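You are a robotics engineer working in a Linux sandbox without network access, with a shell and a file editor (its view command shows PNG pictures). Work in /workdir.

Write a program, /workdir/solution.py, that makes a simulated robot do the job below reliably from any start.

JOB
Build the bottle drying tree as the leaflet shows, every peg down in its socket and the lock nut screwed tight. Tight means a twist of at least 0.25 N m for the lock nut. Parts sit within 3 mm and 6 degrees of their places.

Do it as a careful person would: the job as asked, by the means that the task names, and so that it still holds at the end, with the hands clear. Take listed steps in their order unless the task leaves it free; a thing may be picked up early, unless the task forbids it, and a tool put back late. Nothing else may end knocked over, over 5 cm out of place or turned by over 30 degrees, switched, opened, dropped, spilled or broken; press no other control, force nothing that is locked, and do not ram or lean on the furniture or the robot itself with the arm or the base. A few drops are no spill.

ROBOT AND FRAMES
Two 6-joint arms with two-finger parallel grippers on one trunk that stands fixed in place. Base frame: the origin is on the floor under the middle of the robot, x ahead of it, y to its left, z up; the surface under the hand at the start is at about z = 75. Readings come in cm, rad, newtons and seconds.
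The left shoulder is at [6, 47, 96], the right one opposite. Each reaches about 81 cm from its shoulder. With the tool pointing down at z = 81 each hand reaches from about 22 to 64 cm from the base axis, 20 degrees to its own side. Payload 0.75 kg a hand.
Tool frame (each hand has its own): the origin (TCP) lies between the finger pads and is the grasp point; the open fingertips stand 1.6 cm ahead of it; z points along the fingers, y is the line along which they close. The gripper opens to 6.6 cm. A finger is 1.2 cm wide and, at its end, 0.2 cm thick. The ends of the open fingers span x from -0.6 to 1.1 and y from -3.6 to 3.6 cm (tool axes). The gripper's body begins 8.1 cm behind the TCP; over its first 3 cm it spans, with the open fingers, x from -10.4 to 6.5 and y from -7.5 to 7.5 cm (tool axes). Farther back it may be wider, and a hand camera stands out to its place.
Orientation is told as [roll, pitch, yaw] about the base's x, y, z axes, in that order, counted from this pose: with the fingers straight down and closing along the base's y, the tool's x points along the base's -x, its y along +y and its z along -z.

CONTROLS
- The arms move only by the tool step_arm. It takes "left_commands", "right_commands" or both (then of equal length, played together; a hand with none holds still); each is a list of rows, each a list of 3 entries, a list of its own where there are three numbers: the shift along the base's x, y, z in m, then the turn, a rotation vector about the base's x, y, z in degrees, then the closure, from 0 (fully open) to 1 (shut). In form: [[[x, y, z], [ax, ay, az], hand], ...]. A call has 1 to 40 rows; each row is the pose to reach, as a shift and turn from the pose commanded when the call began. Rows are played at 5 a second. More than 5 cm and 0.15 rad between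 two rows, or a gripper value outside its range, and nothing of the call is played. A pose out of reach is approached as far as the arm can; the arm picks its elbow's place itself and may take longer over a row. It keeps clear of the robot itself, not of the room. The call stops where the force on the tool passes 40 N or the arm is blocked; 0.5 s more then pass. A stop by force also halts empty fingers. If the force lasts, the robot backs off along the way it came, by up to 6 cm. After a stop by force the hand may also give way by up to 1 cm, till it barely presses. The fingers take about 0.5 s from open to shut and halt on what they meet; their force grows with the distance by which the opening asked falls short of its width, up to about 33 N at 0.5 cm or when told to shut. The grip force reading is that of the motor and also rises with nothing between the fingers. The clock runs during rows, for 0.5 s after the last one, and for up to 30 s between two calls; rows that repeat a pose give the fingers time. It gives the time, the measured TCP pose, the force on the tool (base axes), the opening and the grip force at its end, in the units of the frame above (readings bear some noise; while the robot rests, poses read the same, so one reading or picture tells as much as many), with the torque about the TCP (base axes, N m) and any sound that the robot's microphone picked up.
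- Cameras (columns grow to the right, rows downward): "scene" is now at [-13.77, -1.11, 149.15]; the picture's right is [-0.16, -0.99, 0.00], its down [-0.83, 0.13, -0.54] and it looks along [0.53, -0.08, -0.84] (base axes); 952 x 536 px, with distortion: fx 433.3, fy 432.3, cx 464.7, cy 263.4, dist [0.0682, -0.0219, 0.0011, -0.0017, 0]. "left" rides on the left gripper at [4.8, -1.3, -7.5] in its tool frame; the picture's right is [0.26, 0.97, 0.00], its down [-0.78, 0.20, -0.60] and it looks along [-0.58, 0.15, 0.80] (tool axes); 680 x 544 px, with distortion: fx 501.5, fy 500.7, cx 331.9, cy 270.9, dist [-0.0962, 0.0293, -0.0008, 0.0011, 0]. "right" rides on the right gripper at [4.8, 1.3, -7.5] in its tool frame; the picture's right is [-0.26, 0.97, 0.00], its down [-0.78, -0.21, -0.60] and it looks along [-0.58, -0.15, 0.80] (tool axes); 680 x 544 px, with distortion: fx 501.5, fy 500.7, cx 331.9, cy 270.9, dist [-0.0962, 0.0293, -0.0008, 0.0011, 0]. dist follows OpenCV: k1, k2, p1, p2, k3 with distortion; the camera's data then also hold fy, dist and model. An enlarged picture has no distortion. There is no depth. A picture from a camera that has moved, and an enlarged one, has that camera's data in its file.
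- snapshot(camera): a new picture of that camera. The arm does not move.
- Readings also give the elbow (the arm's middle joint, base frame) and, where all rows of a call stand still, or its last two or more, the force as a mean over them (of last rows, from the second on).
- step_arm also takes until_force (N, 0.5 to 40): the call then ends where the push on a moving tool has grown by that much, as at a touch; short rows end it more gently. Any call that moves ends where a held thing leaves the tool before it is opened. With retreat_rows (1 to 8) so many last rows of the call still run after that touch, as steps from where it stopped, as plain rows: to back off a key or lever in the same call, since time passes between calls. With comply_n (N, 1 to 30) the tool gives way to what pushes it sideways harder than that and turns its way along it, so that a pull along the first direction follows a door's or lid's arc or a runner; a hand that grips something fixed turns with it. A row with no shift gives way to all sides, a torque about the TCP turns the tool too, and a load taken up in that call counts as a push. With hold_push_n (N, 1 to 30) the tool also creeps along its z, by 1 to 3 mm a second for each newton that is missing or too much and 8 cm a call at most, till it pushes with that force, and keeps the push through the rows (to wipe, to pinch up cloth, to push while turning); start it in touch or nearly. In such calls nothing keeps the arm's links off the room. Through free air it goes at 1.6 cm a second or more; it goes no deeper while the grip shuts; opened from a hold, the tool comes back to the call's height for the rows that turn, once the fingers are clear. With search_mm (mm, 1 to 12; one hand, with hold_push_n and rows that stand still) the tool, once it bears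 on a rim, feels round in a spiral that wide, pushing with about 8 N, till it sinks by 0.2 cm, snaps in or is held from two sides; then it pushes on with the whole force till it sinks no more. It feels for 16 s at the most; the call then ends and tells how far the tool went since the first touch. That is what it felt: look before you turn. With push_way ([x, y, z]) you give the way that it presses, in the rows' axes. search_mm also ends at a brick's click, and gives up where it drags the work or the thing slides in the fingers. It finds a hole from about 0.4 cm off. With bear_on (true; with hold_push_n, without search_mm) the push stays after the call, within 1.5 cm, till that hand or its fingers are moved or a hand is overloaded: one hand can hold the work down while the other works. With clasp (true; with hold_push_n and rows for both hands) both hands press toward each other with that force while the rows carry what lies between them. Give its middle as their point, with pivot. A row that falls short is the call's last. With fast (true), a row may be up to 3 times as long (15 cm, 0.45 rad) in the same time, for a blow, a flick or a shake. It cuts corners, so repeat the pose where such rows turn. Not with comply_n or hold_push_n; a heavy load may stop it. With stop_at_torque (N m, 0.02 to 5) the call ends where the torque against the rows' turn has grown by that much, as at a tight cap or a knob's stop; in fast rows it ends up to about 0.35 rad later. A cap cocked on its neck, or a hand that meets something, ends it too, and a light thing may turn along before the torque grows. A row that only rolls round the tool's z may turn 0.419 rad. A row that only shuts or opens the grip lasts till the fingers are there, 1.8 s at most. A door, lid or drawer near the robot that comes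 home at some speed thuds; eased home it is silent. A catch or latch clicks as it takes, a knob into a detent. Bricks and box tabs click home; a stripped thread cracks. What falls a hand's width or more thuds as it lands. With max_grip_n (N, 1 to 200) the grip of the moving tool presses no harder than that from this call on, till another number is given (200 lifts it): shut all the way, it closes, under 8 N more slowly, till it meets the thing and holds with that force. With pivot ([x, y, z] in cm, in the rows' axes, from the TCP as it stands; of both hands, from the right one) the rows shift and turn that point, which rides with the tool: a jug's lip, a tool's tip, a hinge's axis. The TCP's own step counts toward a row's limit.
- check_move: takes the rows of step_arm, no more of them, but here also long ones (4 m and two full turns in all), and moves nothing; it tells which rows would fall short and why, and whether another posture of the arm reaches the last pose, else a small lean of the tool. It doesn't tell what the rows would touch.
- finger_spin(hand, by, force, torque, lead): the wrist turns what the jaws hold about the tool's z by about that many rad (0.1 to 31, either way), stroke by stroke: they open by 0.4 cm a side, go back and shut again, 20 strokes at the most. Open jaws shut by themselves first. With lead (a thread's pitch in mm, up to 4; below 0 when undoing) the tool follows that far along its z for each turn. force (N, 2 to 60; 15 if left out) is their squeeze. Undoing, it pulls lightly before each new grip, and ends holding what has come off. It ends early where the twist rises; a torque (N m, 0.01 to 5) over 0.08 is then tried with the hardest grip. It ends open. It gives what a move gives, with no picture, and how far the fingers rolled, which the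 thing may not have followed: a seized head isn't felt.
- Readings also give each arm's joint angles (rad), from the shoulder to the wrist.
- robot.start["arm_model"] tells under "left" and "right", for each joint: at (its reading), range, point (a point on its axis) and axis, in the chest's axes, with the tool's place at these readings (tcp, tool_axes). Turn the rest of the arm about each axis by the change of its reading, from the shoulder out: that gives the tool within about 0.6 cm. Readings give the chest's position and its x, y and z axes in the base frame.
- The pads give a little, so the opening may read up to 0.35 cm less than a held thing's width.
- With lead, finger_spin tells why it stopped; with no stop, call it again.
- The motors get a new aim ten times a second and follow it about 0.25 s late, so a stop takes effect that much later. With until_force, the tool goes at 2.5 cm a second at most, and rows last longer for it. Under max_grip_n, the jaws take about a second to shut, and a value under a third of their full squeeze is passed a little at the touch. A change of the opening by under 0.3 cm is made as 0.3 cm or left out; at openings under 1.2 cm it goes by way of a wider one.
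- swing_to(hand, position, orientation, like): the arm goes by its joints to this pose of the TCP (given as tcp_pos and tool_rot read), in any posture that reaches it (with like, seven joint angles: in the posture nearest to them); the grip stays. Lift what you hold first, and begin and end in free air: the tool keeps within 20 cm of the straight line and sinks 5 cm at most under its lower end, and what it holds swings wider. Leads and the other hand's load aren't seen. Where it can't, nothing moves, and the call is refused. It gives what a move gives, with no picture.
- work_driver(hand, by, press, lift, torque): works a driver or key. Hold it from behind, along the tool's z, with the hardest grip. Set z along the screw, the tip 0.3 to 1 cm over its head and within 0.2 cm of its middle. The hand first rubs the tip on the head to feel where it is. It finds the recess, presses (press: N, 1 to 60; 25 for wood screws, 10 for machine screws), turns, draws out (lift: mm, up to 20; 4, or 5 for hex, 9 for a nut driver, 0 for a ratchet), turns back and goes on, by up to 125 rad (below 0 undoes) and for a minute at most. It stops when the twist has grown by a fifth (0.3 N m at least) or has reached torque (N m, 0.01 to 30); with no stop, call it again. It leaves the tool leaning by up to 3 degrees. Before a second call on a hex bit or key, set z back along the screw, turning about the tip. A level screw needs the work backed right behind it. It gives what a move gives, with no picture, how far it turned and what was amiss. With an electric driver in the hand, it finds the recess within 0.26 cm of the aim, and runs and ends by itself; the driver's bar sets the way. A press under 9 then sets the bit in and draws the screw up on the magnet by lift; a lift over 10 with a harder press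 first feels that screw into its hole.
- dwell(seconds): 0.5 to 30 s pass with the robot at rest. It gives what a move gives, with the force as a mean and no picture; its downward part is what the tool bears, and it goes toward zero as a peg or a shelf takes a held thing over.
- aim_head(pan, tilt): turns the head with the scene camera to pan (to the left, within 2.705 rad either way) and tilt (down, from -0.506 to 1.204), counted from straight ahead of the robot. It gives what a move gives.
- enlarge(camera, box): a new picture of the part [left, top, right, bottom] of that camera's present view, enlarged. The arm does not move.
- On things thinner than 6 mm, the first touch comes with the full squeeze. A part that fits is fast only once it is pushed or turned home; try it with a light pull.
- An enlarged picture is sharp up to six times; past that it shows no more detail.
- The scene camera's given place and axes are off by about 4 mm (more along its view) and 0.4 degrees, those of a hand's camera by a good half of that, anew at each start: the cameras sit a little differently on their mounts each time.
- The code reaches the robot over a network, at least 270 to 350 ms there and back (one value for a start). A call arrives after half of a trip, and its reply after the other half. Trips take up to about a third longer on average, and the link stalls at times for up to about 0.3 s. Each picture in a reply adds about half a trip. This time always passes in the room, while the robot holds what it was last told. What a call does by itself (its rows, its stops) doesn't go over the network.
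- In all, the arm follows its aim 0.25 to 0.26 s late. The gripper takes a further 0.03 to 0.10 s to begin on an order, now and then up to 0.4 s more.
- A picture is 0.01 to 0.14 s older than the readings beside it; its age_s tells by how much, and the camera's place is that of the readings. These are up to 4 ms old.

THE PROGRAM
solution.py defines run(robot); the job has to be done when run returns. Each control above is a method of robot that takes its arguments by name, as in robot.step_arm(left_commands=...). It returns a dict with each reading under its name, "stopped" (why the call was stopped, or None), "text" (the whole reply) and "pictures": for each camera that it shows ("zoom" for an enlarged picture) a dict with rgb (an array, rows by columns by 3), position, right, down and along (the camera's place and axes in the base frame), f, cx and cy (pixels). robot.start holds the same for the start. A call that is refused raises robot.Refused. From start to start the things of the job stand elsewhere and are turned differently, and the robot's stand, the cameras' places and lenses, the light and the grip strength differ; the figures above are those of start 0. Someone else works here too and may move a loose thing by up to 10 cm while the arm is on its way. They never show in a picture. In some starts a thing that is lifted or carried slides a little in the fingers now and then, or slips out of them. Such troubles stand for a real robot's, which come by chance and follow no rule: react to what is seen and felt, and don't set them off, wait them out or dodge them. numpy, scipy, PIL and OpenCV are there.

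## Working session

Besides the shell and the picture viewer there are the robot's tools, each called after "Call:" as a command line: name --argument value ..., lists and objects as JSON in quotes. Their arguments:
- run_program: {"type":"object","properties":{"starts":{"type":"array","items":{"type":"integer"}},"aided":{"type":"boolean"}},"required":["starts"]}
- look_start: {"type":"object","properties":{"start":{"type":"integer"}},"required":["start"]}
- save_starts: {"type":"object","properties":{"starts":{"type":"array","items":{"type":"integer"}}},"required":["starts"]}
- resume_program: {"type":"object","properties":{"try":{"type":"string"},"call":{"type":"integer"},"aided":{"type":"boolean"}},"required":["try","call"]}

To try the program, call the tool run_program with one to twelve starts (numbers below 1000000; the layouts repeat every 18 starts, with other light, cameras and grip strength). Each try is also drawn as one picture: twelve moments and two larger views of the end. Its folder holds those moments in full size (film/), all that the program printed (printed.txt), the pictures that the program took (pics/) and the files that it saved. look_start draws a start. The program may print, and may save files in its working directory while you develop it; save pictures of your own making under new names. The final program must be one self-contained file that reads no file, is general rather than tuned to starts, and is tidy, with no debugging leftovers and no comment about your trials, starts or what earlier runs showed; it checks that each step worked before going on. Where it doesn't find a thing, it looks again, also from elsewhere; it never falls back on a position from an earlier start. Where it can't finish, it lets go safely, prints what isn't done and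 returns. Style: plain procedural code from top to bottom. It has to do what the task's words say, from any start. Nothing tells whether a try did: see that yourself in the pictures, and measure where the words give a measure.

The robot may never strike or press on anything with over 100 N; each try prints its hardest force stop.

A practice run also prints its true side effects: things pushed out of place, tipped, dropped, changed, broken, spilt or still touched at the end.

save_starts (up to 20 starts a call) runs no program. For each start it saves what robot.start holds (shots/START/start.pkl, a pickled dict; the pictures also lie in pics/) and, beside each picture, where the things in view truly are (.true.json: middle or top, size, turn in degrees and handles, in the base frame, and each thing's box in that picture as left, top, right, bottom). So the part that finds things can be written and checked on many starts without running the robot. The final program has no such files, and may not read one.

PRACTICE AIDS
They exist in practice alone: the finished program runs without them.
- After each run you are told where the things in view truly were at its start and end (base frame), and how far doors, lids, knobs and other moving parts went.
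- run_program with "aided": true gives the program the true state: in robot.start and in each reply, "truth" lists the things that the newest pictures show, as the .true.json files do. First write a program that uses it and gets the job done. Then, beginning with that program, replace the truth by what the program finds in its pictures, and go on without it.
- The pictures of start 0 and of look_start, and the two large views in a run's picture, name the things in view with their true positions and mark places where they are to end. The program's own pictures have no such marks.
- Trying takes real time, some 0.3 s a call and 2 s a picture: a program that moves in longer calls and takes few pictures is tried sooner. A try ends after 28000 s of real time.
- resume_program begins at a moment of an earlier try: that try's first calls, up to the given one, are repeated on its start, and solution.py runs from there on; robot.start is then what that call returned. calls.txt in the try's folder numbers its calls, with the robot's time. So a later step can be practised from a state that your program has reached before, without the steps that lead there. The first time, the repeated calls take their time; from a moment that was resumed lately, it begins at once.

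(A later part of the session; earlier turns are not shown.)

```bash
cd /workdir; cat src/20_vision.py src/25_finding.py
```

```text
# ---------------------------------------------------------------- fitting shapes to pictures

def told_pose(picture):
    left, _, right = np.linalg.svd(np.array([picture["right"], picture["down"], picture["along"]]).T)
    return frame(picture["position"], left @ right)


def make_view(job, camera, picture):
    """A picture as seen from the camera's mount, with the solids of the arms that stand in the way."""
    rgb = np.asarray(picture["rgb"])
    return {"camera": camera, "rgb": rgb,
            "soft": cv2.GaussianBlur(rgb.astype(np.float32), (0, 0), 0.9),
            "focal": np.array([picture["f"], picture.get("fy", picture["f"])]),
            "centre": np.array([picture["cx"], picture["cy"]]),
            "dist": np.array(picture.get("dist", np.zeros(5)), float),
            "screens": np.concatenate([arm_solids(job, arm, camera["parent"] is arm) for arm in job["arms"].values()]),
            "pose": pose_of(job, camera)}


def arm_solids(job, arm, fingers_only):
    tool, _, points = links(arm["hand"], joints_of(job, arm))
    blocks = [place(tool, block) for block in gripper_blocks(arm["hand"], arm["width"])]
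    for a, b in zip(points[1:3], points[2:4]):
        blocks.append(np.vstack([circle(end, unit(b - a), 4, 6) for end in (a, b)]))
    return np.array([hull(block) for block in (blocks[:2] if fingers_only else blocks)])


def project(view, points):
    """The points' pixels and depths."""
    local = place(inv(view["pose"]), np.atleast_2d(points))
    depth = np.maximum(local[:, 2], 1e-3)
    x, y = np.clip(local[:, :2] / depth[:, None], -1.8, 1.8).T
    k1, k2, p1, p2, k3 = view["dist"]
    r2 = x * x + y * y
    gain = 1 + k1 * r2 + k2 * r2 ** 2 + k3 * r2 ** 3
    bent = np.c_[x * gain + 2 * p1 * x * y + p2 * (r2 + 2 * x * x), y * gain + 2 * p2 * x * y + p1 * (r2 + 2 * y * y)]
    return bent * view["focal"] + view["centre"], depth


def sight_line(view, pixel):
    matrix = np.array([[view["focal"][0], 0, view["centre"][0]], [0, view["focal"][1], view["centre"][1]], Z])
    flat = cv2.undistortPoints(np.array([[pixel]], float), matrix, view["dist"])[0, 0]
    return view["pose"][:3, :3] @ unit([*flat, 1])


def at_height(view, pixel, z):
    eye, way = view["pose"][:3, 3], sight_line(view, pixel)
    return eye + way * (z - eye[2]) / way[2]


def inside(view, pixels, border=4):
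    return np.all((pixels > border) & (pixels < np.array(view["rgb"].shape[1::-1]) - 1 - border), axis=-1)


def hidden(points, eye, solids):
    """Which points have a solid between them and the eye."""
    near = np.einsum("spk,nk->snp", solids[..., :3], points) + solids[:, None, :, 3] + 0.02
    far = (solids[..., :3] @ eye + solids[..., 3] + 0.02)[:, None]
    cross = near / np.where(np.abs(near - far) < 1e-9, 1e-9, near - far)
    enter = np.where(near > far, cross, 0).max(2, initial=0)
    leave = np.where(near <= far, cross, 1).min(2, initial=1)
    return np.any(enter < leave, axis=0)


def outline(view, shape, pose, keep=slice(None)):
    """A shape's edge samples in the view: points, pixels, normals, depths and lengths in pixels."""
    edges = shape["edges"][keep]
    points, along, radius = place(pose, edges[:, :3]), edges[:, 3:6] @ pose[:3, :3].T, edges[:, 6:7]
    to_eye = view["pose"][:3, 3] - points
    to_eye -= along * np.sum(to_eye * along, 1, keepdims=True)
    reach = np.linalg.norm(to_eye, axis=1, keepdims=True) + 1e-9
    cosine = np.minimum(np.abs(radius) / reach, 1)
    points = points + (np.abs(radius) * cosine * to_eye + radius * np.sqrt(1 - cosine ** 2) * np.cross(along, to_eye)) / reach
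    pixels, depth = project(view, points)
    run = (project(view, points + 0.01 * along)[0] - pixels) * 100
    length = np.linalg.norm(run, axis=1) + 1e-9
    return points, pixels, run[:, ::-1] * [1, -1] / length[:, None], depth, length * edges[:, 7]


def in_front(job, view, thing):
    """The solids that may hide some of the thing: its own, the arms' and those of things in line with it."""
    eye, solids, cones = view["pose"][:3, 3], [view["screens"]], []
    others = [thing] + [other for other in job["things"] if other is not thing]
    if thing["parent"] is not None and "shape" in thing["parent"]:
        others.append(thing["parent"])
    for other in others:
        pose, points = pose_of(job, other), other["shape"]["edges"][:, :3]
        middle, size = place(pose, points.mean(0)) - eye, np.linalg.norm(points - points.mean(0), axis=1).max() + 1
        cones.append((middle, np.arcsin(min(1, size / norm(middle)))))
        if angle(middle, cones[0][0]) < cones[-1][1] + cones[0][1]:
            solids.append(moved(other["shape"], pose)["solids"])
    return np.concatenate(solids)


def shown(job, view, thing):
    """The numbers of the thing's edge samples that the view shows; black doesn't show before the black arms."""
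    points, pixels, _, depth, _ = outline(view, thing["shape"], pose_of(job, thing))
    keep, eye = np.flatnonzero(inside(view, pixels) & (depth > 2)), view["pose"][:3, 3]
    if COLOUR.get(thing["kind"]) == "black":
        inner = np.linalg.norm(thing["shape"]["edges"][keep, :2], axis=1) < 1.5
        keep = keep[inner & (thing["shape"]["edges"][keep, 6] == 0) | ~hidden(3 * points[keep] - 2 * eye, eye, view["screens"])]
    return keep[~hidden(points[keep], eye, in_front(job, view, thing))] if len(keep) else keep


def pixel_pull(view, points, pixels, ways, depth):
    """How far each pixel goes along its way as its point is moved by a screw."""
    pull = np.c_[ways * view["focal"], -np.sum(ways * (pixels - view["centre"]), 1)] / depth[:, None]
    pull = pull @ view["pose"][:3, :3].T
    return np.c_[pull, np.cross(points, pull)]


def sample(image, pixels):
    pixels = pixels.astype(np.float32)
    return cv2.remap(image, pixels[..., 0], pixels[..., 1], cv2.INTER_LINEAR, borderMode=cv2.BORDER_REPLICATE)


def seek_edges(view, pixels, normals, spread):
    """For each sample: how far along its normal the likeliest edge lies, and how clear it is (0 to 1)."""
    half = int(2.5 * spread) + 3
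    steps = np.arange(-half, half + 1.0)
    line = pixels[:, None] + steps[:, None] * normals[:, None]
    across = (normals[:, ::-1] * [1.5, -1.5])[:, None]
    middle, before, after = (sample(view["soft"], line + side * across) for side in (0, -1, 1))
    light = cv2.blur(middle.mean(2), (9, 1))[:, 1:-1] + 25
    profile = (middle + before + after) / 3
    slope = np.linalg.norm(profile[:, 2:] - profile[:, :-2], axis=2) / light
    slant = np.linalg.norm(after - before, axis=2)[:, 1:-1] / light
    centre, left, right = slope[:, 1:-1], slope[:, :-2], slope[:, 2:]
    clear = np.clip(centre - 0.8 * slant[:, 1:-1] - 0.03, 0, None)
    clear = np.where((centre >= left) & (centre > right), clear / (clear + 0.1), 0)
    best = np.argmax(clear * np.exp(-0.5 * (steps[2:-2] / spread) ** 2), axis=1)
    at = np.arange(len(best)), best
    shift = 0.5 * (right[at] - left[at]) / np.maximum(2 * centre[at] - left[at] - right[at], 1e-6)
    return steps[2:-2][best] + np.clip(shift, -0.5, 0.5), clear[at]


def edge_maps(view):
    """For eight directions of an edge's normal, how much each pixel looks like such an edge; at half size."""
    if "maps" not in view:
        light = cv2.blur(view["soft"].mean(2), (9, 9))[..., None] + 25
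        du, dv = (cv2.Sobel(view["soft"], -1, *order, scale=0.25) / light for order in ((1, 0), (0, 1)))
        uu, uv, vv = (du * du).sum(2), (du * dv).sum(2), (dv * dv).sum(2)
        maps = []
        for turn in np.arange(8) * np.pi / 8:
            c, s = np.float32(np.cos(turn)), np.float32(np.sin(turn))
            across = np.sqrt(np.maximum(c * c * uu + 2 * c * s * uv + s * s * vv, 0))
            along = np.sqrt(np.maximum(uu + vv - across ** 2, 0))
            edge = (across - 1.5 * along).clip(-0.1, None) / (across + along + 0.15)
            maps.append(cv2.GaussianBlur(edge, (0, 0), 1.8)[::2, ::2])
        view["maps"] = np.array(maps)
    return view["maps"]


def follow(job, views):
    for view in views:
        view["pose"] = pose_of(job, view["camera"])


def search(job, view, things, cov):
    """Tries the things' outlines wherever the doubt lets them be, and moves the belief to the best place.

    Gives the score there and the doubt that is left."""
    samples = []
    for thing in things:
        points, pixels, normals, depth, length = outline(view, thing["shape"], pose_of(job, thing), shown(job, view, thing))
        motion = screws(job, thing) - screws(job, view["camera"])
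        pulls = np.stack([pixel_pull(view, points, pixels, way + 0 * pixels, depth) @ motion for way in np.eye(2)], 1)
        samples.append((pixels, normals, length, pulls))
    pixels, normals, length, pulls = (np.concatenate(part) for part in zip(*samples))
    if len(pixels) < 8:
        return 0.0, cov
    few = np.searchsorted(np.cumsum(length), (np.arange(200) + 0.5) / 200 * length.sum())
    pixels, normals, pulls = pixels[few], normals[few], pulls[few]
    spread = pulls @ np.linalg.cholesky(cov)
    common, own = spread.mean(0), spread - spread.mean(0)
    wander = common @ common.T + 4 * np.eye(2)
    reach = int(min(1.6 * np.sqrt(np.linalg.eigvalsh(wander)[1]), 70))
    bend = np.sqrt(np.mean(np.sum(np.einsum("nk,nkm->nm", normals, own) ** 2, 1)))
    draws = np.random.default_rng(0).normal(size=(int(min(1 + bend ** 3 / 4, 200)), own.shape[2]))
    draws[0] = 0
    shifts = 2 * np.stack(np.mgrid[-reach:reach + 1, -reach:reach + 1][::-1], -1)
    odds = np.float32(-0.004 * np.einsum("vui,ij,vuj->vu", shifts, np.linalg.inv(wander), shifts))
    maps = np.pad(edge_maps(view), ((0, 0), (reach, reach), (reach, reach)))
    bins = np.round(np.arctan2(normals[:, 1], normals[:, 0]) * 8 / np.pi).astype(int) % 8
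    best, gaps = -1.0, None
    for draw in draws:
        bent, scores = pixels + own @ draw, np.zeros_like(odds)
        seen = inside(view, bent, 1)
        for (u, v), way in zip(np.round(bent[seen] / 2).astype(int), bins[seen]):
            scores += maps[way, v:v + 2 * reach + 1, u:u + 2 * reach + 1]
        scores = scores / len(bins) + odds
        if scores.max() > best:
            best, gaps = float(scores.max()), bent - pixels + shifts.reshape(-1, 2)[scores.argmax()]
    rows = np.einsum("nk,nkm->nm", normals, pulls) / 20
    gain = np.linalg.solve(rows @ cov @ rows.T + np.eye(len(rows)), rows @ cov).T
    job["mean"] = job["mean"] + gain @ np.sum(gaps * normals, 1) / 20
    cov = cov - gain @ rows @ cov
    return best, (cov + cov.T) / 2


def refine(job, views, things, prior):
    """Draws the things' edges onto the nearest ones in the views; gives the doubt that is left.

    Each thing gets its "seen", the length of its edges in view, and its "match", the share of them that were met."""
    stiff = np.linalg.inv(job["cov"])
    for turn, spread in enumerate((5, 4, 3, 2, 1.5, 1.2)):
        follow(job, views)
        if turn % 3 == 0:
            pairs = [(view, thing, keep) for view in views for thing in things for keep in [shown(job, view, thing)] if len(keep)]
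        terms = []
        for view, thing, keep in pairs:
            points, pixels, normals, depth, length = outline(view, thing["shape"], pose_of(job, thing), keep)
            terms.append((screws(job, thing) - screws(job, view["camera"]), pixel_pull(view, points, pixels, normals, depth),
                          length, *seek_edges(view, pixels, normals, spread)))
        step = np.zeros(len(prior))
        for _ in range(4):
            total, pull = stiff.copy(), stiff @ (prior - job["mean"])
            for motion, rows, length, gap, clear in terms:
                miss = (gap - rows @ (motion @ step)) / (0.6 * spread)
                trust = clear * np.minimum(length / 15, 1) / (1 + miss ** 2) ** 2 / (0.6 * spread) ** 2
                total += motion.T @ (rows.T @ (rows * trust[:, None])) @ motion
                pull += motion.T @ (rows.T @ (gap * trust))
            step = np.linalg.solve(total, pull)
        job["mean"] = job["mean"] + step
    for thing in things:
        mine = [term[2:] for term, pair in zip(terms, pairs) if pair[1] is thing]
        thing["seen"] = sum(length.sum() for length, _, _ in mine)
        met = sum(length @ (np.minimum(clear * 2, 1) * (np.abs(gap) < 1.8)) for length, gap, clear in mine)
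        thing["match"] = met / max(thing["seen"], 1)
    cov = np.linalg.inv(total)
    return (cov + cov.T) / 2


def agreement(things):
    return sum(thing["match"] * thing["seen"] for thing in things) / max(1, sum(thing["seen"] for thing in things))


def fit(job, views, groups, start=None):
    """Finds the belief under which the edges of the things meet those in the views.

    The groups of things are searched for one after the other. The filter stays as it is till the result is adopted."""
    prior, cov = job["mean"], job["cov"]
    job["mean"] = prior if start is None else start
    for view in views:
        for group in groups:
            follow(job, views)
            cov = search(job, view, group, cov)[1]
    cov = refine(job, views, [thing for group in groups for thing in group], prior)
    mean, job["mean"] = job["mean"], prior
    follow(job, views)
    return {"mean": mean, "cov": cov, "surprise": (mean - prior) @ np.linalg.solve(job["cov"], mean - prior)}


def adopt(job, result):
    job["mean"], job["cov"] = result["mean"], result["cov"]


# ---------------------------------------------------------------- finding the things

BOARD_TOP = 76.2
SHAPES = {"base": base_shape(), "ring": ring_shape(), "red": hub_shape("red"), "green": hub_shape("green"),
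          "nut": nut_shape(), "long": peg_shape(PEG_LENGTH["long"]), "short": peg_shape(PEG_LENGTH["short"]),
          "long rack": rack_shape("long"), "short rack": rack_shape("short"), "leaflet": leaflet_shape(),
          "board": slab(SIZE["board_x"], SIZE["board_y"], -SIZE["board_h"], 0, 1.5)}
COLOUR = {"base": "red", "ring": "black", "red": "red", "green": "green", "nut": "black", "long": "white", "short": "blue"}
NAME = {"base": "base", "ring": "spacer ring", "red": "red hub", "green": "green hub", "nut": "lock nut",
        "long": "long peg", "short": "short peg"}
# A thing's patch of colour: its radius, its height over the board and how clear it is at least.
PATCH = {"base": (9.0, 1.0, 0.3), "ring": (1.9, 1.0, 0.2), "red": (3.2, 2.3, 0.2), "green": (3.2, 2.3, 0.2),
         "nut": (2.3, 1.8, 0.2), "long": (6.0, 0.8, 0.12), "short": (4.0, 0.8, 0.12),
         "long rack": (6.0, 6.5, 0.04), "short rack": (4.0, 5.0, 0.04)}
# How a fallen part may lie: its tilt, and its turn about its own axis, in degrees.
TIPPED = {"ring": [(90, 0), (90, 30), (90, 60)], "red": [(63, 45)], "green": [(63, 0)], "nut": [(71, 0)],
          "long": [(90, 0)], "short": [(90, 0)]}


def is_part(thing):
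    return thing["kind"] in COLOUR


def rides_on(item, other):
    return item is not None and (item is other or rides_on(item.get("parent"), other))


def group_of(job, thing):
    """The thing and all that rides on it."""
    return [other for other in job["all"] if rides_on(other, thing) and not other["lost"]]


def set_lost(job, thing, lost):
    """Keeps the list of the things whose places are known."""
    thing["lost"] = lost
    missing = [other for other in job["all"] if other["lost"]]
    job["things"] = [other for other in job["all"] if not any(rides_on(other, gone) for gone in missing)]


def new_thing(job, kind, parent=None, anchor=np.eye(4), cov=doubt(1, 1), lost=True):
    thing = new_item(job, parent, anchor, cov, kind=kind, shape=SHAPES[kind], placed=False, lost=lost, haunts=[])
    job["all"].append(thing)
    return thing


def new_things(job):
    job["board"] = new_thing(job, "board", None, frame(BOARD_TOP * Z), doubt([0.01, 0.01, 0.3], 0.05))
    for kind in ("base", "leaflet", "nut"):
        job[kind] = new_thing(job, kind)
    for kind in ("ring", "ring", "ring", "red", "red", "green"):
        new_thing(job, kind)
    for kind in PEG_LENGTH:
        rack = new_thing(job, kind + " rack")
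        for hole in rack_holes(kind):
            new_thing(job, kind, rack, frame(hole), doubt(0.03, [0.4, 0.4, 0.01]), False)


def scale_of(view):
    """The pixels to a cm on the board, in the middle of the view."""
    middle = at_height(view, np.array(view["rgb"].shape[1::-1]) / 2, BOARD_TOP)
    return view["focal"][0] / np.clip(project(view, middle)[1][0], 10, 150)


def colour_mask(view, colour):
    if colour not in view:
        red, green, blue = np.moveaxis(view["soft"] + 6, 2, 0)
        small = cv2.medianBlur(cv2.resize(view["rgb"], None, fx=0.125, fy=0.125, interpolation=cv2.INTER_AREA), 21)
        around = cv2.resize(small, red.shape[::-1]).astype(np.float32) + 6
        wide = np.ones((int(2.2 * scale_of(view)) | 1,) * 2)
        view[colour] = np.float32({
            "red": red - green - 2 * np.abs(green - blue) > 0.25 * red,
            "green": green > 1.2 * np.maximum(red, blue),
            "blue": blue > 1.25 * np.maximum(red, green),
            "white": (blue > 1.2 * cv2.morphologyEx(blue, cv2.MORPH_OPEN, wide)) & (blue > 0.5 * red) & (blue < 1.3 * red),
            "black": (red < 0.55 * around[..., 0]) & (red < 1.6 * blue) & (np.maximum(green, blue) < 1.6 * red)}[colour])
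    return view[colour]


def colour_share(job, view, thing):
    """The share of the thing's body that has its colour in the view."""
    points = place(pose_of(job, thing), thing["shape"]["balls"][:, :3])
    pixels = project(view, points)[0]
    others = [moved(other["shape"], pose_of(job, other))["solids"] for other in job["things"] if other is not thing]
    seen = inside(view, pixels) & ~hidden(points, view["pose"][:3, 3], np.concatenate([view["screens"], *others]))
    return float(sample(colour_mask(view, COLOUR[thing["kind"]]), pixels[seen, None]).mean()) if seen.any() else 0.0


def blobs(job, view, kind):
    """Where there is a patch of about the kind's colour and size that no known part explains, and how clear it is."""
    radius, height, least = PATCH[kind]
    reach, colour = radius * scale_of(view), COLOUR[kind.split()[0]]
    known = join(make_shape(), *[moved(thing["shape"], pose_of(job, thing)) for thing in job["things"]
                                 if thing is job["leaflet"] or COLOUR.get(thing["kind"]) == colour])
    mask = cv2.resize(colour_mask(view, colour), None, fx=0.25, fy=0.25, interpolation=cv2.INTER_AREA)
    level = cv2.GaussianBlur(mask, (0, 0), reach / 7) - 0.8 * cv2.GaussianBlur(mask, (0, 0), reach / 2.5)
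    tops = (level == cv2.dilate(level, np.ones((5, 5)))) & (level > least)
    found = []
    for v, u in np.argwhere(tops):
        pixel = np.array([u, v]) * 4 + 1.5
        point = at_height(view, pixel, BOARD_TOP + height)
        near = sight_line(view, pixel)[2] < 0 and 18 < point[0] < 85 and abs(point[1]) < 70
        if near and inside(view, pixel, reach / 2) and not hidden(point[None], view["pose"][:3, 3], known["solids"])[0]:
            found.append((level[v, u], point - height * Z))
    return found


def board_margin(job, points):
    """How far points lie within the board's outline."""
    local = np.abs(place(inv(pose_of(job, job["board"])), points))
    return np.minimum(SIZE["board_x"] - local[..., 0], SIZE["board_y"] - local[..., 1])


def in_tray(job, point):
    return not job["base"]["lost"] and norm(point[:2] - pose_of(job, job["base"])[:2, 3]) < SIZE["tray_r"]


def tipped_over(job, thing, point):
    """The ways in which a fallen part may lie about a point; one with like ends has its top toward its arm."""
    kind, balls, ways = thing["kind"], thing["shape"]["balls"], []
    level = SIZE["floor_h"] if in_tray(job, point) else -SIZE["board_h"] * (board_margin(job, point) < 0)
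    toward = heading(shoulder("left" if kind in PEG_LENGTH else "right") - point)
    for tilt, roll in TIPPED[kind]:
        for yaw in np.arange(-90, 90 if tilt == 90 else 270, 10) * DEG:
            lying = spin(Z * (toward + yaw)) @ spin(Y * tilt * DEG) @ spin(Z * roll * DEG)
            points = place(lying, balls[:, :3])
            height = pose_of(job, job["board"])[2, 3] + level - np.min(points[:, 2] - balls[:, 3])
            middle = frame(balls[:, :3].mean(0), rot(-Z * roll * DEG))
            cov = doubt([0.3, 0.7, 0.6 + 0.2 * PEG_LENGTH.get(kind, 0)], [4, 3, 6 * (kind not in PEG_LENGTH) + 0.01], middle)
            ways.append((frame([*(point - points.mean(0))[:2], height]) @ lying, cov))
    return ways


def rests(job, thing, point):
    """The ways in which a thing may rest about a point: poses with their doubts."""
    board, kind, riders = pose_of(job, job["board"]), thing["kind"], [one for one in job["all"] if one["parent"] is thing]
    local = place(inv(board), point) * [1, 1, 0] + SIZE["floor_h"] * in_tray(job, point) * Z
    if kind in PEG_LENGTH:
        return tipped_over(job, thing, point)
    if kind == "base":
        yaws = np.arange(0, 360 if riders else 90, 15) * DEG
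        return [(board @ frame(local, rot(Z * yaw)), doubt([1.5, 1.5, 0.02], [0.1, 0.1, 6])) for yaw in yaws]
    if "rack" in kind:
        middle = frame(-np.mean([peg["anchor"][:3, 3] for peg in riders], axis=0))
        return [(board @ frame(local, rot(Z * yaw * DEG)) @ middle, doubt([2.5, 3, 0.02], [0.1, 0.1, 3])) for yaw in range(0, 360, 10)]
    yaws = [0.0] if kind == "nut" else np.arange(0, 90, 15) * DEG
    turn, margin = (0.5, 0.5, 1 if kind == "nut" else 6), board_margin(job, point)
    ways = [(frame(local, rot(Z * yaw)), doubt([0.7, 0.7, 0.03], turn)) for yaw in yaws if margin > -1.5]
    if margin < 2:
        out = np.sign(local) * (X if SIZE["board_x"] - abs(local[0]) < SIZE["board_y"] - abs(local[1]) else Y)
        ways += [(frame(local - sink * Z, rot(np.cross(Z, out) * tilt * DEG) @ rot(Z * yaw)), doubt([0.8, 0.8, 0.4], 6))
                 for sink, tilt in ((1.2, 0), (0.8, 13), (0.5, 25)) for yaw in yaws]
    return [(board @ pose, cov) for pose, cov in ways] + (tipped_over(job, thing, point) if thing["haunts"] else [])


def judge(job, view, group):
    """How well the edges and colours of a fitted group agree with the view, less for a part in the board or afloat."""
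    parts = [thing for thing in group if is_part(thing) and thing["seen"] > 0]
    if not parts:
        return agreement(group) * (not any(map(is_part, group)))
    seen = [part["seen"] for part in parts]
    colour = np.average([colour_share(job, view, part) for part in parts], weights=seen)
    pose, top = pose_of(job, group[0]), pose_of(job, job["board"])[2, 3]
    balls = moved(group[0]["shape"], pose)["balls"]
    sunk = np.max(np.minimum(top - balls[:, 2], board_margin(job, balls[:, :3])) + balls[:, 3])
    afloat = min(-board_margin(job, pose[:3, 3]), np.min(balls[:, 2] - balls[:, 3]) - top + SIZE["board_h"])
    misfit = 0 if job["board"]["lost"] else max(0, sunk - 0.3, afloat - 0.3)
    return agreement(parts) * min(1, 0.3 + colour) * (sum(seen) > 100) - 0.4 * misfit


def best_of(job, view, thing, parent, ways, tries=3):
    """The best of some poses for a lost thing, fitted to the view: its score, the pose to begin from and its doubt."""
    attach(job, thing, parent, *ways[0])
    set_lost(job, thing, False)
    group, tried, fitted = group_of(job, thing), [], []
    for pose, cov in ways:
        attach(job, thing, parent, pose, cov)
        mean = job["mean"].copy()
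        follow(job, [view])
        tried.append((search(job, view, group, job["cov"])[0], len(tried), pose_of(job, thing), cov))
        job["mean"] = mean
    for _, _, pose, cov in sorted(tried, reverse=True)[:tries]:
        attach(job, thing, parent, pose, cov)
        result, mean = fit(job, [view], [group]), job["mean"]
        job["mean"] = result["mean"]
        fitted.append((judge(job, view, group) - 0.003 * result["surprise"], len(fitted), pose_of(job, thing), cov))
        job["mean"] = mean
    set_lost(job, thing, True)
    score, _, pose, cov = max(fitted)
    return score, pose, cov


def fix(job, views, thing, parent, pose, cov):
    attach(job, thing, parent, pose, cov)
    set_lost(job, thing, False)
    adopt(job, fit(job, views, [group_of(job, thing)]))


def view_of(views, point):
    """The view that has the point farthest within its borders."""
    def room(view):
        pixel = project(view, point)[0][0]
        return min(*pixel, *(np.array(view["rgb"].shape[1::-1]) - pixel))
    return max(views, key=room)


def spots(job, views, kind):
    """The patches of all views, the clearest first."""
    points = []
    for _, point in sorted((blob for view in views for blob in blobs(job, view, kind)), key=lambda blob: -blob[0]):
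        if all(norm(point - other) > 1.5 for other in points):
            points.append(point)
    return points


def taken(job, point, room):
    """Whether a known part stands within that room of a point of the board."""
    return any(norm(point[:2] - pose_of(job, thing)[:2, 3]) < room + (2.5 if thing["kind"] in ("base", "red", "green") else 1)
               for thing in job["things"] if is_part(thing) and not thing["placed"])


def haunt(job, parent, pose, placed=False):
    """A place at which to look for a thing if it gets lost."""
    return parent, inv(pose_of(job, parent)) @ pose, placed


def mislay(job, thing):
    thing["haunts"] = [haunt(job, thing["parent"], pose_of(job, thing))]
    set_lost(job, thing, True)


def find_at_haunts(job, views, thing):
    """Looks for a lost thing where it was last, and for one that slipped, where it came from or was going."""
    for parent, local, placed in thing["haunts"]:
        if any(parent is other for other in job["things"]):
            pose, cov = pose_of(job, parent) @ local, doubt([0.3, 0.3, 0.02], [0.2, 0.2, 3])
            score, pose, cov = best_of(job, view_of(views, pose[:3, 3]), thing, parent, [(pose, cov)])
            if score > 0.6:
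                fix(job, views, thing, parent, pose, cov)
                thing["placed"] = placed
                return


def find_at_patches(job, views, things, enough):
    """Looks for lost things among the patches of their colours."""
    finds = []
    for kind, thing in {thing["kind"]: thing for thing in things}.items():
        wanted = sum(other["kind"] == kind for other in things)
        for point in spots(job, views, kind):
            on_table = job["board"]["lost"] or max(board_margin(job, point + side * Y) for side in (-10, 0, 10)) > -2.5
            free = not taken(job, point, 1) and (thing["haunts"] or not in_tray(job, point))
            if on_table and free and sum(find[0] > 0.75 and find[3] == kind for find in finds) < wanted:
                finds.append((*best_of(job, view_of(views, point), thing, job["board"], rests(job, thing, point)), kind))
    for score, pose, cov, kind in sorted(finds, key=lambda find: -find[0]):
        thing = next((thing for thing in things if thing["lost"] and thing["kind"] == kind), None)
        if thing is not None and score > enough and not taken(job, pose[:3, 3], 1.5):
            fix(job, views, thing, job["board"], pose, cov)


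def is_needed(job, thing):
    return is_part(thing) or "rack" in thing["kind"] and any(peg["parent"] is thing for peg in job["all"])


def missing(job):
    return [thing for thing in job["all"] if thing["lost"] and is_needed(job, thing)]


def find_lost(job, views, enough):
    for kinds in (["base"], ["long rack"], ["short rack"], COLOUR):
        for thing in missing(job):
            if thing["kind"] in kinds:
                find_at_haunts(job, views, thing)
        find_at_patches(job, views, [thing for thing in missing(job) if thing["kind"] in kinds], enough)


def find_board(job):
    """Finds the board under the base, and the leaflet behind it."""
    view, base, board, stand = job["overview"], job["base"], job["board"], pose_of(job, job["base"])
    set_lost(job, base, True)
    ways = [(frame([*stand[:2, 3], BOARD_TOP], rot(Z * yaw * DEG)) @ frame([ahead, 0, 0]), doubt([0.8, 1.5, 0.3], [0.05, 0.05, 2]))
            for yaw in (-8, -4, 0, 4, 8) for ahead in range(1, 14, 2)]
    fix(job, [view], board, None, *best_of(job, view, board, None, ways, 10)[1:])
    ways = [(pose_of(job, board) @ frame([6.5, 0, 0], rot(Z * yaw * DEG)), doubt([2, 3, 0.1], [0.1, 2, 3])) for yaw in (-8, 0, 8)]
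    fix(job, [view], job["leaflet"], board, *best_of(job, view, job["leaflet"], board, ways)[1:])
```

```bash
cd /workdir; cat src/30_motion.py src/35_planning.py src/40_steps.py
```

```text
# ---------------------------------------------------------------- moving the arms
# Joint angles are the true ones unless they are called "read" or "aim".

WOBBLE = np.diag(np.array([0.001, 0.0015, 0.0015, 0.002, 0.002, 0.002]) ** 2)
OPENING = 6.6


class Trouble(Exception):
    """A step has not worked."""


def check(condition, trouble):
    if not condition:
        raise Trouble(trouble)


def read_pose(reply, hand):
    return frame(reply[hand + "_tcp_pos"], Rotation.from_euler("xyz", reply[hand + "_tool_rot"]).as_matrix() @ TOOL_DOWN)


def take_in(job, reply):
    for hand, arm in job["arms"].items():
        read = backward(hand, read_pose(reply, hand))
        if np.abs(read - arm["read"]).max() > 0.05:
            clear_slot(job, arm["wobble"], WOBBLE)
        else:
            job["cov"][arm["wobble"], arm["wobble"]] += np.diag(np.minimum(np.abs(read - arm["read"]), 0.0005) ** 2)
        arm.update(read=read, width=reply[hand + "_grip_width"])
    job["reply"] = reply
    return reply


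def new_job(robot):
    job = {"robot": robot, "mean": np.zeros(0), "cov": np.zeros((0, 0)), "all": [], "things": [], "arms": {}, "cameras": {},
           "tight": False}
    for hand in SIDE:
        arm = job["arms"][hand] = {
            "hand": hand, "read": np.zeros(6), "aim": None, "ways": np.ones(6), "lag": np.zeros((2, 6)), "closure": 0.0,
            "aim_known": False, "calibrated": False,
            "offset": new_slot(job, np.diag((np.array([1, 1, 1, 3, 3, 3]) * DEG) ** 2)), "wobble": new_slot(job, WOBBLE)}
        mount = inv(read_pose(robot.start, hand)) @ told_pose(robot.start["pictures"][hand])
        job["cameras"][hand] = new_item(job, arm, mount, doubt(0.15, 0.25))
    job["cameras"]["scene"] = new_item(job, None, np.eye(4), doubt([0.35, 0.35, 0.6], 0.4))
    take_in(job, robot.start)
    new_things(job)
    return job


def look(job, name, around=None, radius=0.0):
    """A view of that camera; given a point, an enlarged one that reaches by the radius round it."""
    camera = job["cameras"][name]
    if around is None:
        return make_view(job, camera, job["robot"].snapshot(camera=name)["pictures"][name])
    whole = job["overview"]
    follow(job, [whole])
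    pixel, depth = project(whole, around)
    size = np.array(whole["rgb"].shape[1::-1])
    half = size / 2 * np.clip(2 * radius * whole["focal"][1] / depth[0] / size[1], 1 / 6, 1)
    middle = np.clip(pixel[0], half, size - half)
    box = [int(value) for value in (*(middle - half), *(middle + half))]
    return make_view(job, camera, job["robot"].enlarge(camera=name, box=box)["pictures"]["zoom"])


def aim_head(job, pan, tilt):
    take_in(job, job["robot"].aim_head(pan=pan, tilt=tilt))
    picture, camera = job["robot"].snapshot(camera="scene")["pictures"]["scene"], job["cameras"]["scene"]
    camera["anchor"] = told_pose(picture)
    job["overview"] = make_view(job, camera, picture)


def aim_for(job, arm, joints, ways):
    learnt = np.where(ways > 0, arm["lag"][0], arm["lag"][1])
    return joints - joint_error(job, arm) + friction_lag(arm["hand"], joints, ways) + learnt


def swing(job, arm, joints):
    """Goes through free air by the robot's own planning, after which the arm's aim is known."""
    arm["ways"] = np.where(joints > joints_of(job, arm), 1.0, -1.0)
    aim = aim_for(job, arm, joints, arm["ways"])
    pose = forward(arm["hand"], aim)
    take_in(job, job["robot"].swing_to(
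        hand=arm["hand"], position=pose[:3, 3].tolist(), like=np.insert(aim, 2, 0).tolist(),
        orientation=Rotation.from_matrix(pose[:3, :3] @ TOOL_DOWN).as_euler("xyz").tolist()))
    arm.update(aim=aim, aim_known=True)


def rows_between(hand, start, end):
    """Joint angles up to the end, in steps that a row can take."""
    step = twist_to(forward(hand, start), forward(hand, end))
    count = int(max(norm(step[:3]) / 4.4, norm(step[3:]) / 0.135)) + 1
    stops = np.linspace(start, end, count + 1)
    return [end] if count == 1 else [row for a, b in zip(stops, stops[1:]) for row in rows_between(hand, a, b)]


def play(job, arm, aims, **options):
    """Plays joint aims as rows, with more rows between those that lie too far apart."""
    hand = arm["hand"]
    rows = [row for start, end in zip([arm["aim"], *aims], aims) for row in rows_between(hand, start, end)]
    for batch in np.array_split(rows, (len(rows) - 1) // 40 + 1):
        twists = [twist_to(forward(hand, arm["aim"]), forward(hand, aim)) for aim in batch]
        commands = [[(twist[:3] / 100).tolist(), (twist[3:] / DEG).tolist(), arm["closure"]] for twist in twists]
        reply = take_in(job, job["robot"].step_arm(**{hand + "_commands": commands}, **options))
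        arm["aim"] = batch[-1]
        if reply["stopped"]:
            for each in job["arms"].values():
                each.update(aim=each["read"].copy(), aim_known=False)
            raise Trouble(f"the {hand} arm was stopped: {reply['stopped']}")


def glide(job, arm, path, free=True, **options):
    """Follows joint angles, one set a row, leading each joint by its friction. In free air it learns that lead."""
    aims, last, moving = [], joints_of(job, arm), np.zeros(6, bool)
    for joints in path:
        going = np.abs(joints - last) > 0.0012
        arm["ways"] = np.where(going, np.sign(joints - last), arm["ways"])
        last, moving = np.where(going, joints, last), moving | going
        aims.append(np.where(moving, aim_for(job, arm, joints, arm["ways"]), arm["aim"]))
    play(job, arm, aims + aims[-1:], **options)
    if free and arm["aim_known"]:
        miss = np.clip(path[-1] - joints_of(job, arm), -0.01, 0.01) * moving
        arm["lag"] += 0.7 * miss * [arm["ways"] > 0, arm["ways"] < 0]


def line(job, arm, goal, pace=0.6, start=None):
    """The joint angles along a straight way to a pose, pace cm a row."""
    start = pose_of(job, arm) if start is None else start
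    twist = twist_to(start, goal)
    count = int(max(norm(twist[:3]), 25 * norm(twist[3:])) / pace) + 1
    return [backward(arm["hand"], nudge(start, twist * (i + 1) / count)) for i in range(count)]


def go(job, arm, goal, pace=0.6, **options):
    glide(job, arm, line(job, arm, goal, pace), **options)


def bear(job, arm, poses, forces, point, **options):
    """Follows tool poses, one a row, while a point of the tool exerts a force (N, along the base's axes)."""
    path = [backward(arm["hand"], pose) for pose in poses]
    forces = np.broadcast_to(forces, (len(path), 3))
    glide(job, arm, [joints + give(arm["hand"], joints, force, point) for joints, force in zip(path, forces)], False, **options)


def settle(job, arm, goal, within=0.1, point=(0, 0, 0), tries=6):
    """Corrects the arm till a point of the tool is that near to where the goal has it; gives the miss."""
    for attempt in range(tries + 1):
        pose = pose_of(job, arm)
        miss = max(norm(place(pose, point) - place(goal, point)), 8 * norm(twist_to(pose, goal)[3:]))
        if miss < within or attempt == tries:
            return miss
        glide(job, arm, line(job, arm, goal, 1.0))


def set_grip(job, arm, width, **options):
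    arm["closure"] = float(np.clip(1 - width / OPENING, 0, 1))
    play(job, arm, [arm["aim"]] * 2, **options)


# ---------------------------------------------------------------- planning

PAD = np.array([0, 0, 0.7])
ARM_RADIUS = 4.0


def other_arm(job, arm):
    return job["arms"]["left" if arm["hand"] == "right" else "right"]


def arm_points(hand, joints):
    """The middles of the balls of ARM_RADIUS that cover a hand and its forearm."""
    pose, _, points = links(hand, joints)
    knobs = [(0, y, -8.5) for y in (-5, 0, 5)] + [(-9, 0, -11.5), (3.5, 0, -8), (0, 0, -3), (-1, 0, -14)]
    return np.vstack([place(pose, knobs), np.linspace(points[2], points[3], 7)])


def gap_between(job, arm, joints):
    """The gap between the two arms, with this one at these joint angles."""
    other = other_arm(job, arm)
    return cdist(arm_points(arm["hand"], joints), arm_points(other["hand"], joints_of(job, other))).min() - 2 * ARM_RADIUS


def surroundings(job, arm, but=()):
    """What this arm has to keep off, and what it carries (in its tool frame), as balls."""
    balls, load, tool = [], [np.zeros((0, 4))], inv(pose_of(job, arm))
    other, left_out = other_arm(job, arm), set(map(id, but))
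    for thing in job["things"]:
        if rides_on(thing, arm):
            load.append(moved(thing["shape"], tool @ pose_of(job, thing))["balls"][::3])
        elif id(thing) not in left_out:
            balls.append(moved(thing["shape"], pose_of(job, thing))["balls"])
    if id(other) not in left_out:
        points = arm_points(other["hand"], joints_of(job, other))
        balls.append(np.c_[points, np.full(len(points), ARM_RADIUS)])
    return {"hand": arm["hand"], "balls": np.vstack(balls), "load": np.vstack(load), "board": pose_of(job, job["board"])}


def floor_under(room, points):
    """The height of what lies under points: the board, the table, unknown things far out, or the robot's stand."""
    local = np.abs(place(inv(room["board"]), points))
    out = np.maximum(local[:, 0] - SIZE["board_x"], local[:, 1] - SIZE["board_y"])
    floor = room["board"][2, 3] - SIZE["board_h"] * (out > 0.4) + np.clip(1.3 * (local[:, 1] - SIZE["board_y"] - 14), 0, 24)
    return np.where(points[:, 0] < 17, np.maximum(floor, 90), floor)


@functools.cache
def gripper_body(hand, width):
    blocks = gripper_blocks(hand, width)
    return np.vstack(blocks), np.array([hull(block) for block in blocks])


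def clearance(room, pose, width, loaded=False):
    """The least gap between the surroundings and the gripper at this pose, its forearm and perhaps its load."""
    corners, solids = gripper_body(room["hand"], round(width, 1))
    corners, balls = place(pose, corners), room["balls"]
    forearm = np.linspace(*links(room["hand"], backward(room["hand"], pose))[2][2:4], 7)
    gaps = [np.min(corners[:, 2] - floor_under(room, corners)), np.min(cdist(forearm, balls[:, :3]) - balls[:, 3]) - 3, 6.0]
    local = place(inv(pose), balls[:, :3])
    near = np.all(np.abs(local - [-3, 0, -5]) < [14, 13, 21], axis=1)
    if near.any():
        reach = (solids[..., :3] @ local[near].T + solids[..., 3:]).max(1)
        gaps.append(np.min(reach - balls[near, 3]))
    if loaded and len(room["load"]):
        load = place(pose, room["load"][:, :3])
        gaps.append(np.min(load[:, 2] - room["load"][:, 3] - floor_under(room, load)))
        if near.any():
            gaps.append(np.min(cdist(load, balls[near, :3]) - balls[near, 3] - room["load"][:, 3:]))
    return float(min(gaps))


def ease(hand, pose):
    """How far, in rad, the arm at this pose is from the nearest of its limits."""
    joints, wrist = backward(hand, pose), to_wrist(hand, pose)
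    short = min(UPPER + FORE - norm(wrist), norm(wrist[:2]) - 14, 0)
    return float(min(np.min(joints - LOWEST), np.min(HIGHEST - joints))) + short / 10


def merit(room, pose, width, needed=0.25, easy_reach=55.5):
    """Rates a pose by its reach and clearance: 0 where both are ample, below -10 where it can't be taken.

    The more the arm is stretched, the more of its joints' friction is read as a force on the tool."""
    reach = ease(room["hand"], pose)
    if reach < 0:
        return -20 + 10 * reach
    gap = clearance(room, pose, width) - needed
    strain = 0.15 * max(0, norm(to_wrist(room["hand"], pose)) - easy_reach) ** 2
    return -20 + gap if gap < 0 else -2 * np.exp(-reach / 0.12) - 2 * np.exp(-gap / 0.4) - strain


def arc(start, goal, first, last, count):
    """Joint angles from start to goal, easing in and out, with the shoulder drawn up on the way."""
    t = np.linspace(0, 1, count + 1)[1:, None]
    lift = 3 * t * (1 - t) * ((1 - t) * first + t * last)
    return start + (3 - 2 * t) * t * t * (goal - start) - lift * np.eye(6)[1]


def way_out(room, pose, width):
    """Joint angles along the shortest straight way from a tight place into the open."""
    least, back = clearance(room, pose, width, True), -pose[:3, 2]
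    home = unit((shoulder(room["hand"]) - pose[:3, 3]) * [1, 1, 0])
    ways = [(min(least, 3), [pose])]
    for way in (back, Z, home, back + Z, back + home, Z + home):
        poses, gap = [pose], least
        while gap < 3 and len(poses) < 10:
            poses = poses + [frame(1.3 * unit(way)) @ poses[-1]]
            gap = clearance(room, poses[-1], width, True)
            if gap < least - 0.15 or ease(room["hand"], poses[-1]) < -0.05:
                break
            ways.append((min(gap, 3) - 0.03 * len(poses), poses))
    return [backward(room["hand"], step) for step in max(ways, key=lambda way: way[0])[1]]


def route(room, begin, goal, width):
    """Joint angles along the lowest arc that is clear, leaving and entering tight places straight; None if there is none."""
    hand = room["hand"]
    leave, enter = (way_out(room, pose, width) for pose in (begin, goal))
    start, end = leave[-1], enter[-1]
    wanted = min(2.5, *(clearance(room, forward(hand, joints), width, True) - 0.1 for joints in (start, end)))
    best, chosen = min(wanted, 0.6), None
    for lifts in sorted(itertools.product((0, 0.12, 0.3, 0.55, 0.9), repeat=2), key=sum):
        poses = [forward(hand, joints) for joints in (start, *arc(start, end, *lifts, 10))]
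        steps = [twist_to(a, b) for a, b in zip(poses, poses[1:])]
        count = int(10 * max(max(norm(step[:3]) / 3.6, norm(step[3:]) / 0.12) for step in steps)) + 3
        path = arc(start, end, *lifts, 2 * count)
        gap = min(clearance(room, forward(hand, joints), width, True) for joints in path)
        if gap >= best and path[:, 1].min() > LOWEST[1]:
            best, chosen = gap, [*leave[1:], *path[1::2], *enter[::-1]]
            if gap >= wanted:
                break
    return chosen


def rest_pose(hand):
    return frame([28, -56 * SIDE[hand], 108], tool_axes(-0.4 * SIDE[hand], 0))


def clear_way(room, begin, goal, width):
    """A route, by a detour if need be; None if there is none."""
    for stops in ([], [frame(18 * Z) @ begin], [rest_pose(room["hand"])], [frame(10 * Z) @ begin, frame(10 * Z) @ goal]):
        if all(ease(room["hand"], stop) > 0 for stop in stops):
            legs = [route(room, a, b, width) for a, b in zip([begin, *stops], [*stops, goal])]
            if all(legs):
                return sum(legs, [])
    return None


def travel(job, arm, goal, may_ask=True):
    """Takes the tool to a pose by a clear way; if need be, the other arm makes room first."""
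    check(ease(arm["hand"], goal) > -0.1, f"a pose is out of the {arm['hand']} arm's reach")
    other, path = other_arm(job, arm), clear_way(surroundings(job, arm), pose_of(job, arm), goal, arm["width"])
    if may_ask and (path is None or min(gap_between(job, arm, joints) for joints in path) < 1.5):
        travel(job, other, rest_pose(other["hand"]), False)
        return travel(job, arm, goal, False)
    check(path is not None, f"there is no clear way for the {arm['hand']} arm")
    glide(job, arm, path)


# ---------------------------------------------------------------- looking

def observe(job, names, needed=(), around=None, radius=7.0, enough=0.58, sure=0.5):
    """Takes a picture with each camera and fits all parts to them; the scene camera enlarges round a point.

    Tells whether the pictures agree with the belief, and show the needed things."""
    views = [look(job, name, around if name == "scene" else None, radius) for name in names]
    parts = [thing for thing in job["things"] if is_part(thing)]
    apart = {id(part) for part in parts if "hand" in part["parent"]} | {id(part) for part in needed if not part["placed"]}
    apart.discard(id(job["base"]))
    groups = [[part for part in parts if id(part) not in apart], *[[part] for part in parts if id(part) in apart]]
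    result = None
    for wanted in (0.74, 0.68, enough):
        result = fit(job, views, groups, result and result["mean"])
        if agreement(parts) > max(wanted, enough) and result["surprise"] < 80 and all(one["match"] > sure for one in needed):
            adopt(job, result)
            return True
    return False


def gaze(job, arm, point, azimuth, tilt, distance):
    """The tool pose that puts a point into the open part of the hand camera's view."""
    axes = tool_axes(azimuth, tilt)
    lens = job["cameras"][arm["hand"]]["anchor"][:3, 3]
    return frame(point - axes @ (lens + distance * unit([-0.5, -0.1 * SIDE[arm["hand"]], 0.86])), axes)


def is_at(job, arm, pose):
    return norm(twist_to(pose_of(job, arm), pose)) < 2


def watch(job, arm, point, distance=26, slant=30):
    """Sets a hand where its camera has the point in view, at about that tilt of the tool in degrees."""
    room, toward, goals = surroundings(job, arm), heading(point - shoulder(arm["hand"])), []
    for tilt, turn, extra in itertools.product(range(-10, 46, 10), (-25, 0, 25), (0, 6)):
        pose = gaze(job, arm, point, toward + turn * DEG, tilt * DEG, distance + extra)
        rating = merit(room, pose, OPENING, 2.5) - abs(turn) / 100 - abs(tilt - slant) / 100 - extra / 10
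        goals.append((rating + 0.4 * is_at(job, arm, pose), len(goals), pose))
    rating, _, pose = max(goals)
    if rating > -10 and not is_at(job, arm, pose):
        travel(job, arm, pose, False)
    if arm["closure"] and held_by(job, arm) is None:
        set_grip(job, arm, OPENING)


def held_by(job, arm):
    return next((thing for thing in job["things"] if thing["parent"] is arm), None)


def rest(job):
    """Takes both hands aside; there an arm that has been stopped gets a known aim again."""
    for hand, arm in job["arms"].items():
        if not is_at(job, arm, rest_pose(hand)):
            travel(job, arm, rest_pose(hand))
        if not arm["aim_known"]:
            swing(job, arm, backward(hand, rest_pose(hand)))


def hunt(job, with_hands=True):
    """Looks for all lost things: over the whole board, then closer, then with the hands' cameras."""
    board = pose_of(job, job["board"])
    find_lost(job, [look(job, "scene", place(board, [-7, y, z]), 23) for y, z in ((-27, 3), (0, 6), (25, 3))], 0.6)
    if missing(job):
        find_lost(job, [look(job, "scene", place(board, [x, y, 2]), 13) for x in (-19, 0) for y in (-34, -12, 12, 34)], 0.55)
    for y, x in itertools.product((-26, -8, 8, 26), (-17, 0)):
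        if missing(job) and with_hands:
            arm = job["arms"]["left" if y > 0 else "right"]
            rest(job)
            watch(job, arm, place(board, [x, y, 0]), 34, -10)
            find_lost(job, [look(job, arm["hand"])], 0.55)


def survey(job):
    """Clears the view and finds the board with the things on it."""
    for hand, arm in job["arms"].items():
        swing(job, arm, backward(hand, rest_pose(hand)))
    for pan, tilt in ((-0.1, 0.8), (0.1, 0.7), (-0.3, 0.7), (0, 0.95)):
        aim_head(job, pan, tilt)
        find_at_patches(job, [job["overview"]], [job["base"]], 0.4)
        if not job["base"]["lost"]:
            find_board(job)
            hunt(job, False)
            break
    check(not job["base"]["lost"], "the base is not found")


def calibrate(job, arm):
    """Learns the arm's joint errors from three views of the base in different postures."""
    point = pose_of(job, job["base"])[:3, 3] + 9 * Z
    toward, views = heading(point - shoulder(arm["hand"])), 0
    for turn, tilt in ((0, 15), (-28, 25), (28, 25), (0, 35), (-14, 10), (14, 10)):
        goal = gaze(job, arm, point, toward + turn * DEG, tilt * DEG, 36)
        if views < 3 and merit(surroundings(job, arm), goal, OPENING, 3) > -10:
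            travel(job, arm, goal)
            loosen(job, job["base"], doubt(0, [0, 0, 3]))
            views += observe(job, [arm["hand"]], [job["base"]], enough=0.66)
    travel(job, arm, rest_pose(arm["hand"]))
    check(views >= 2, f"the {arm['hand']} camera does not find the base")
    arm["calibrated"] = True
```

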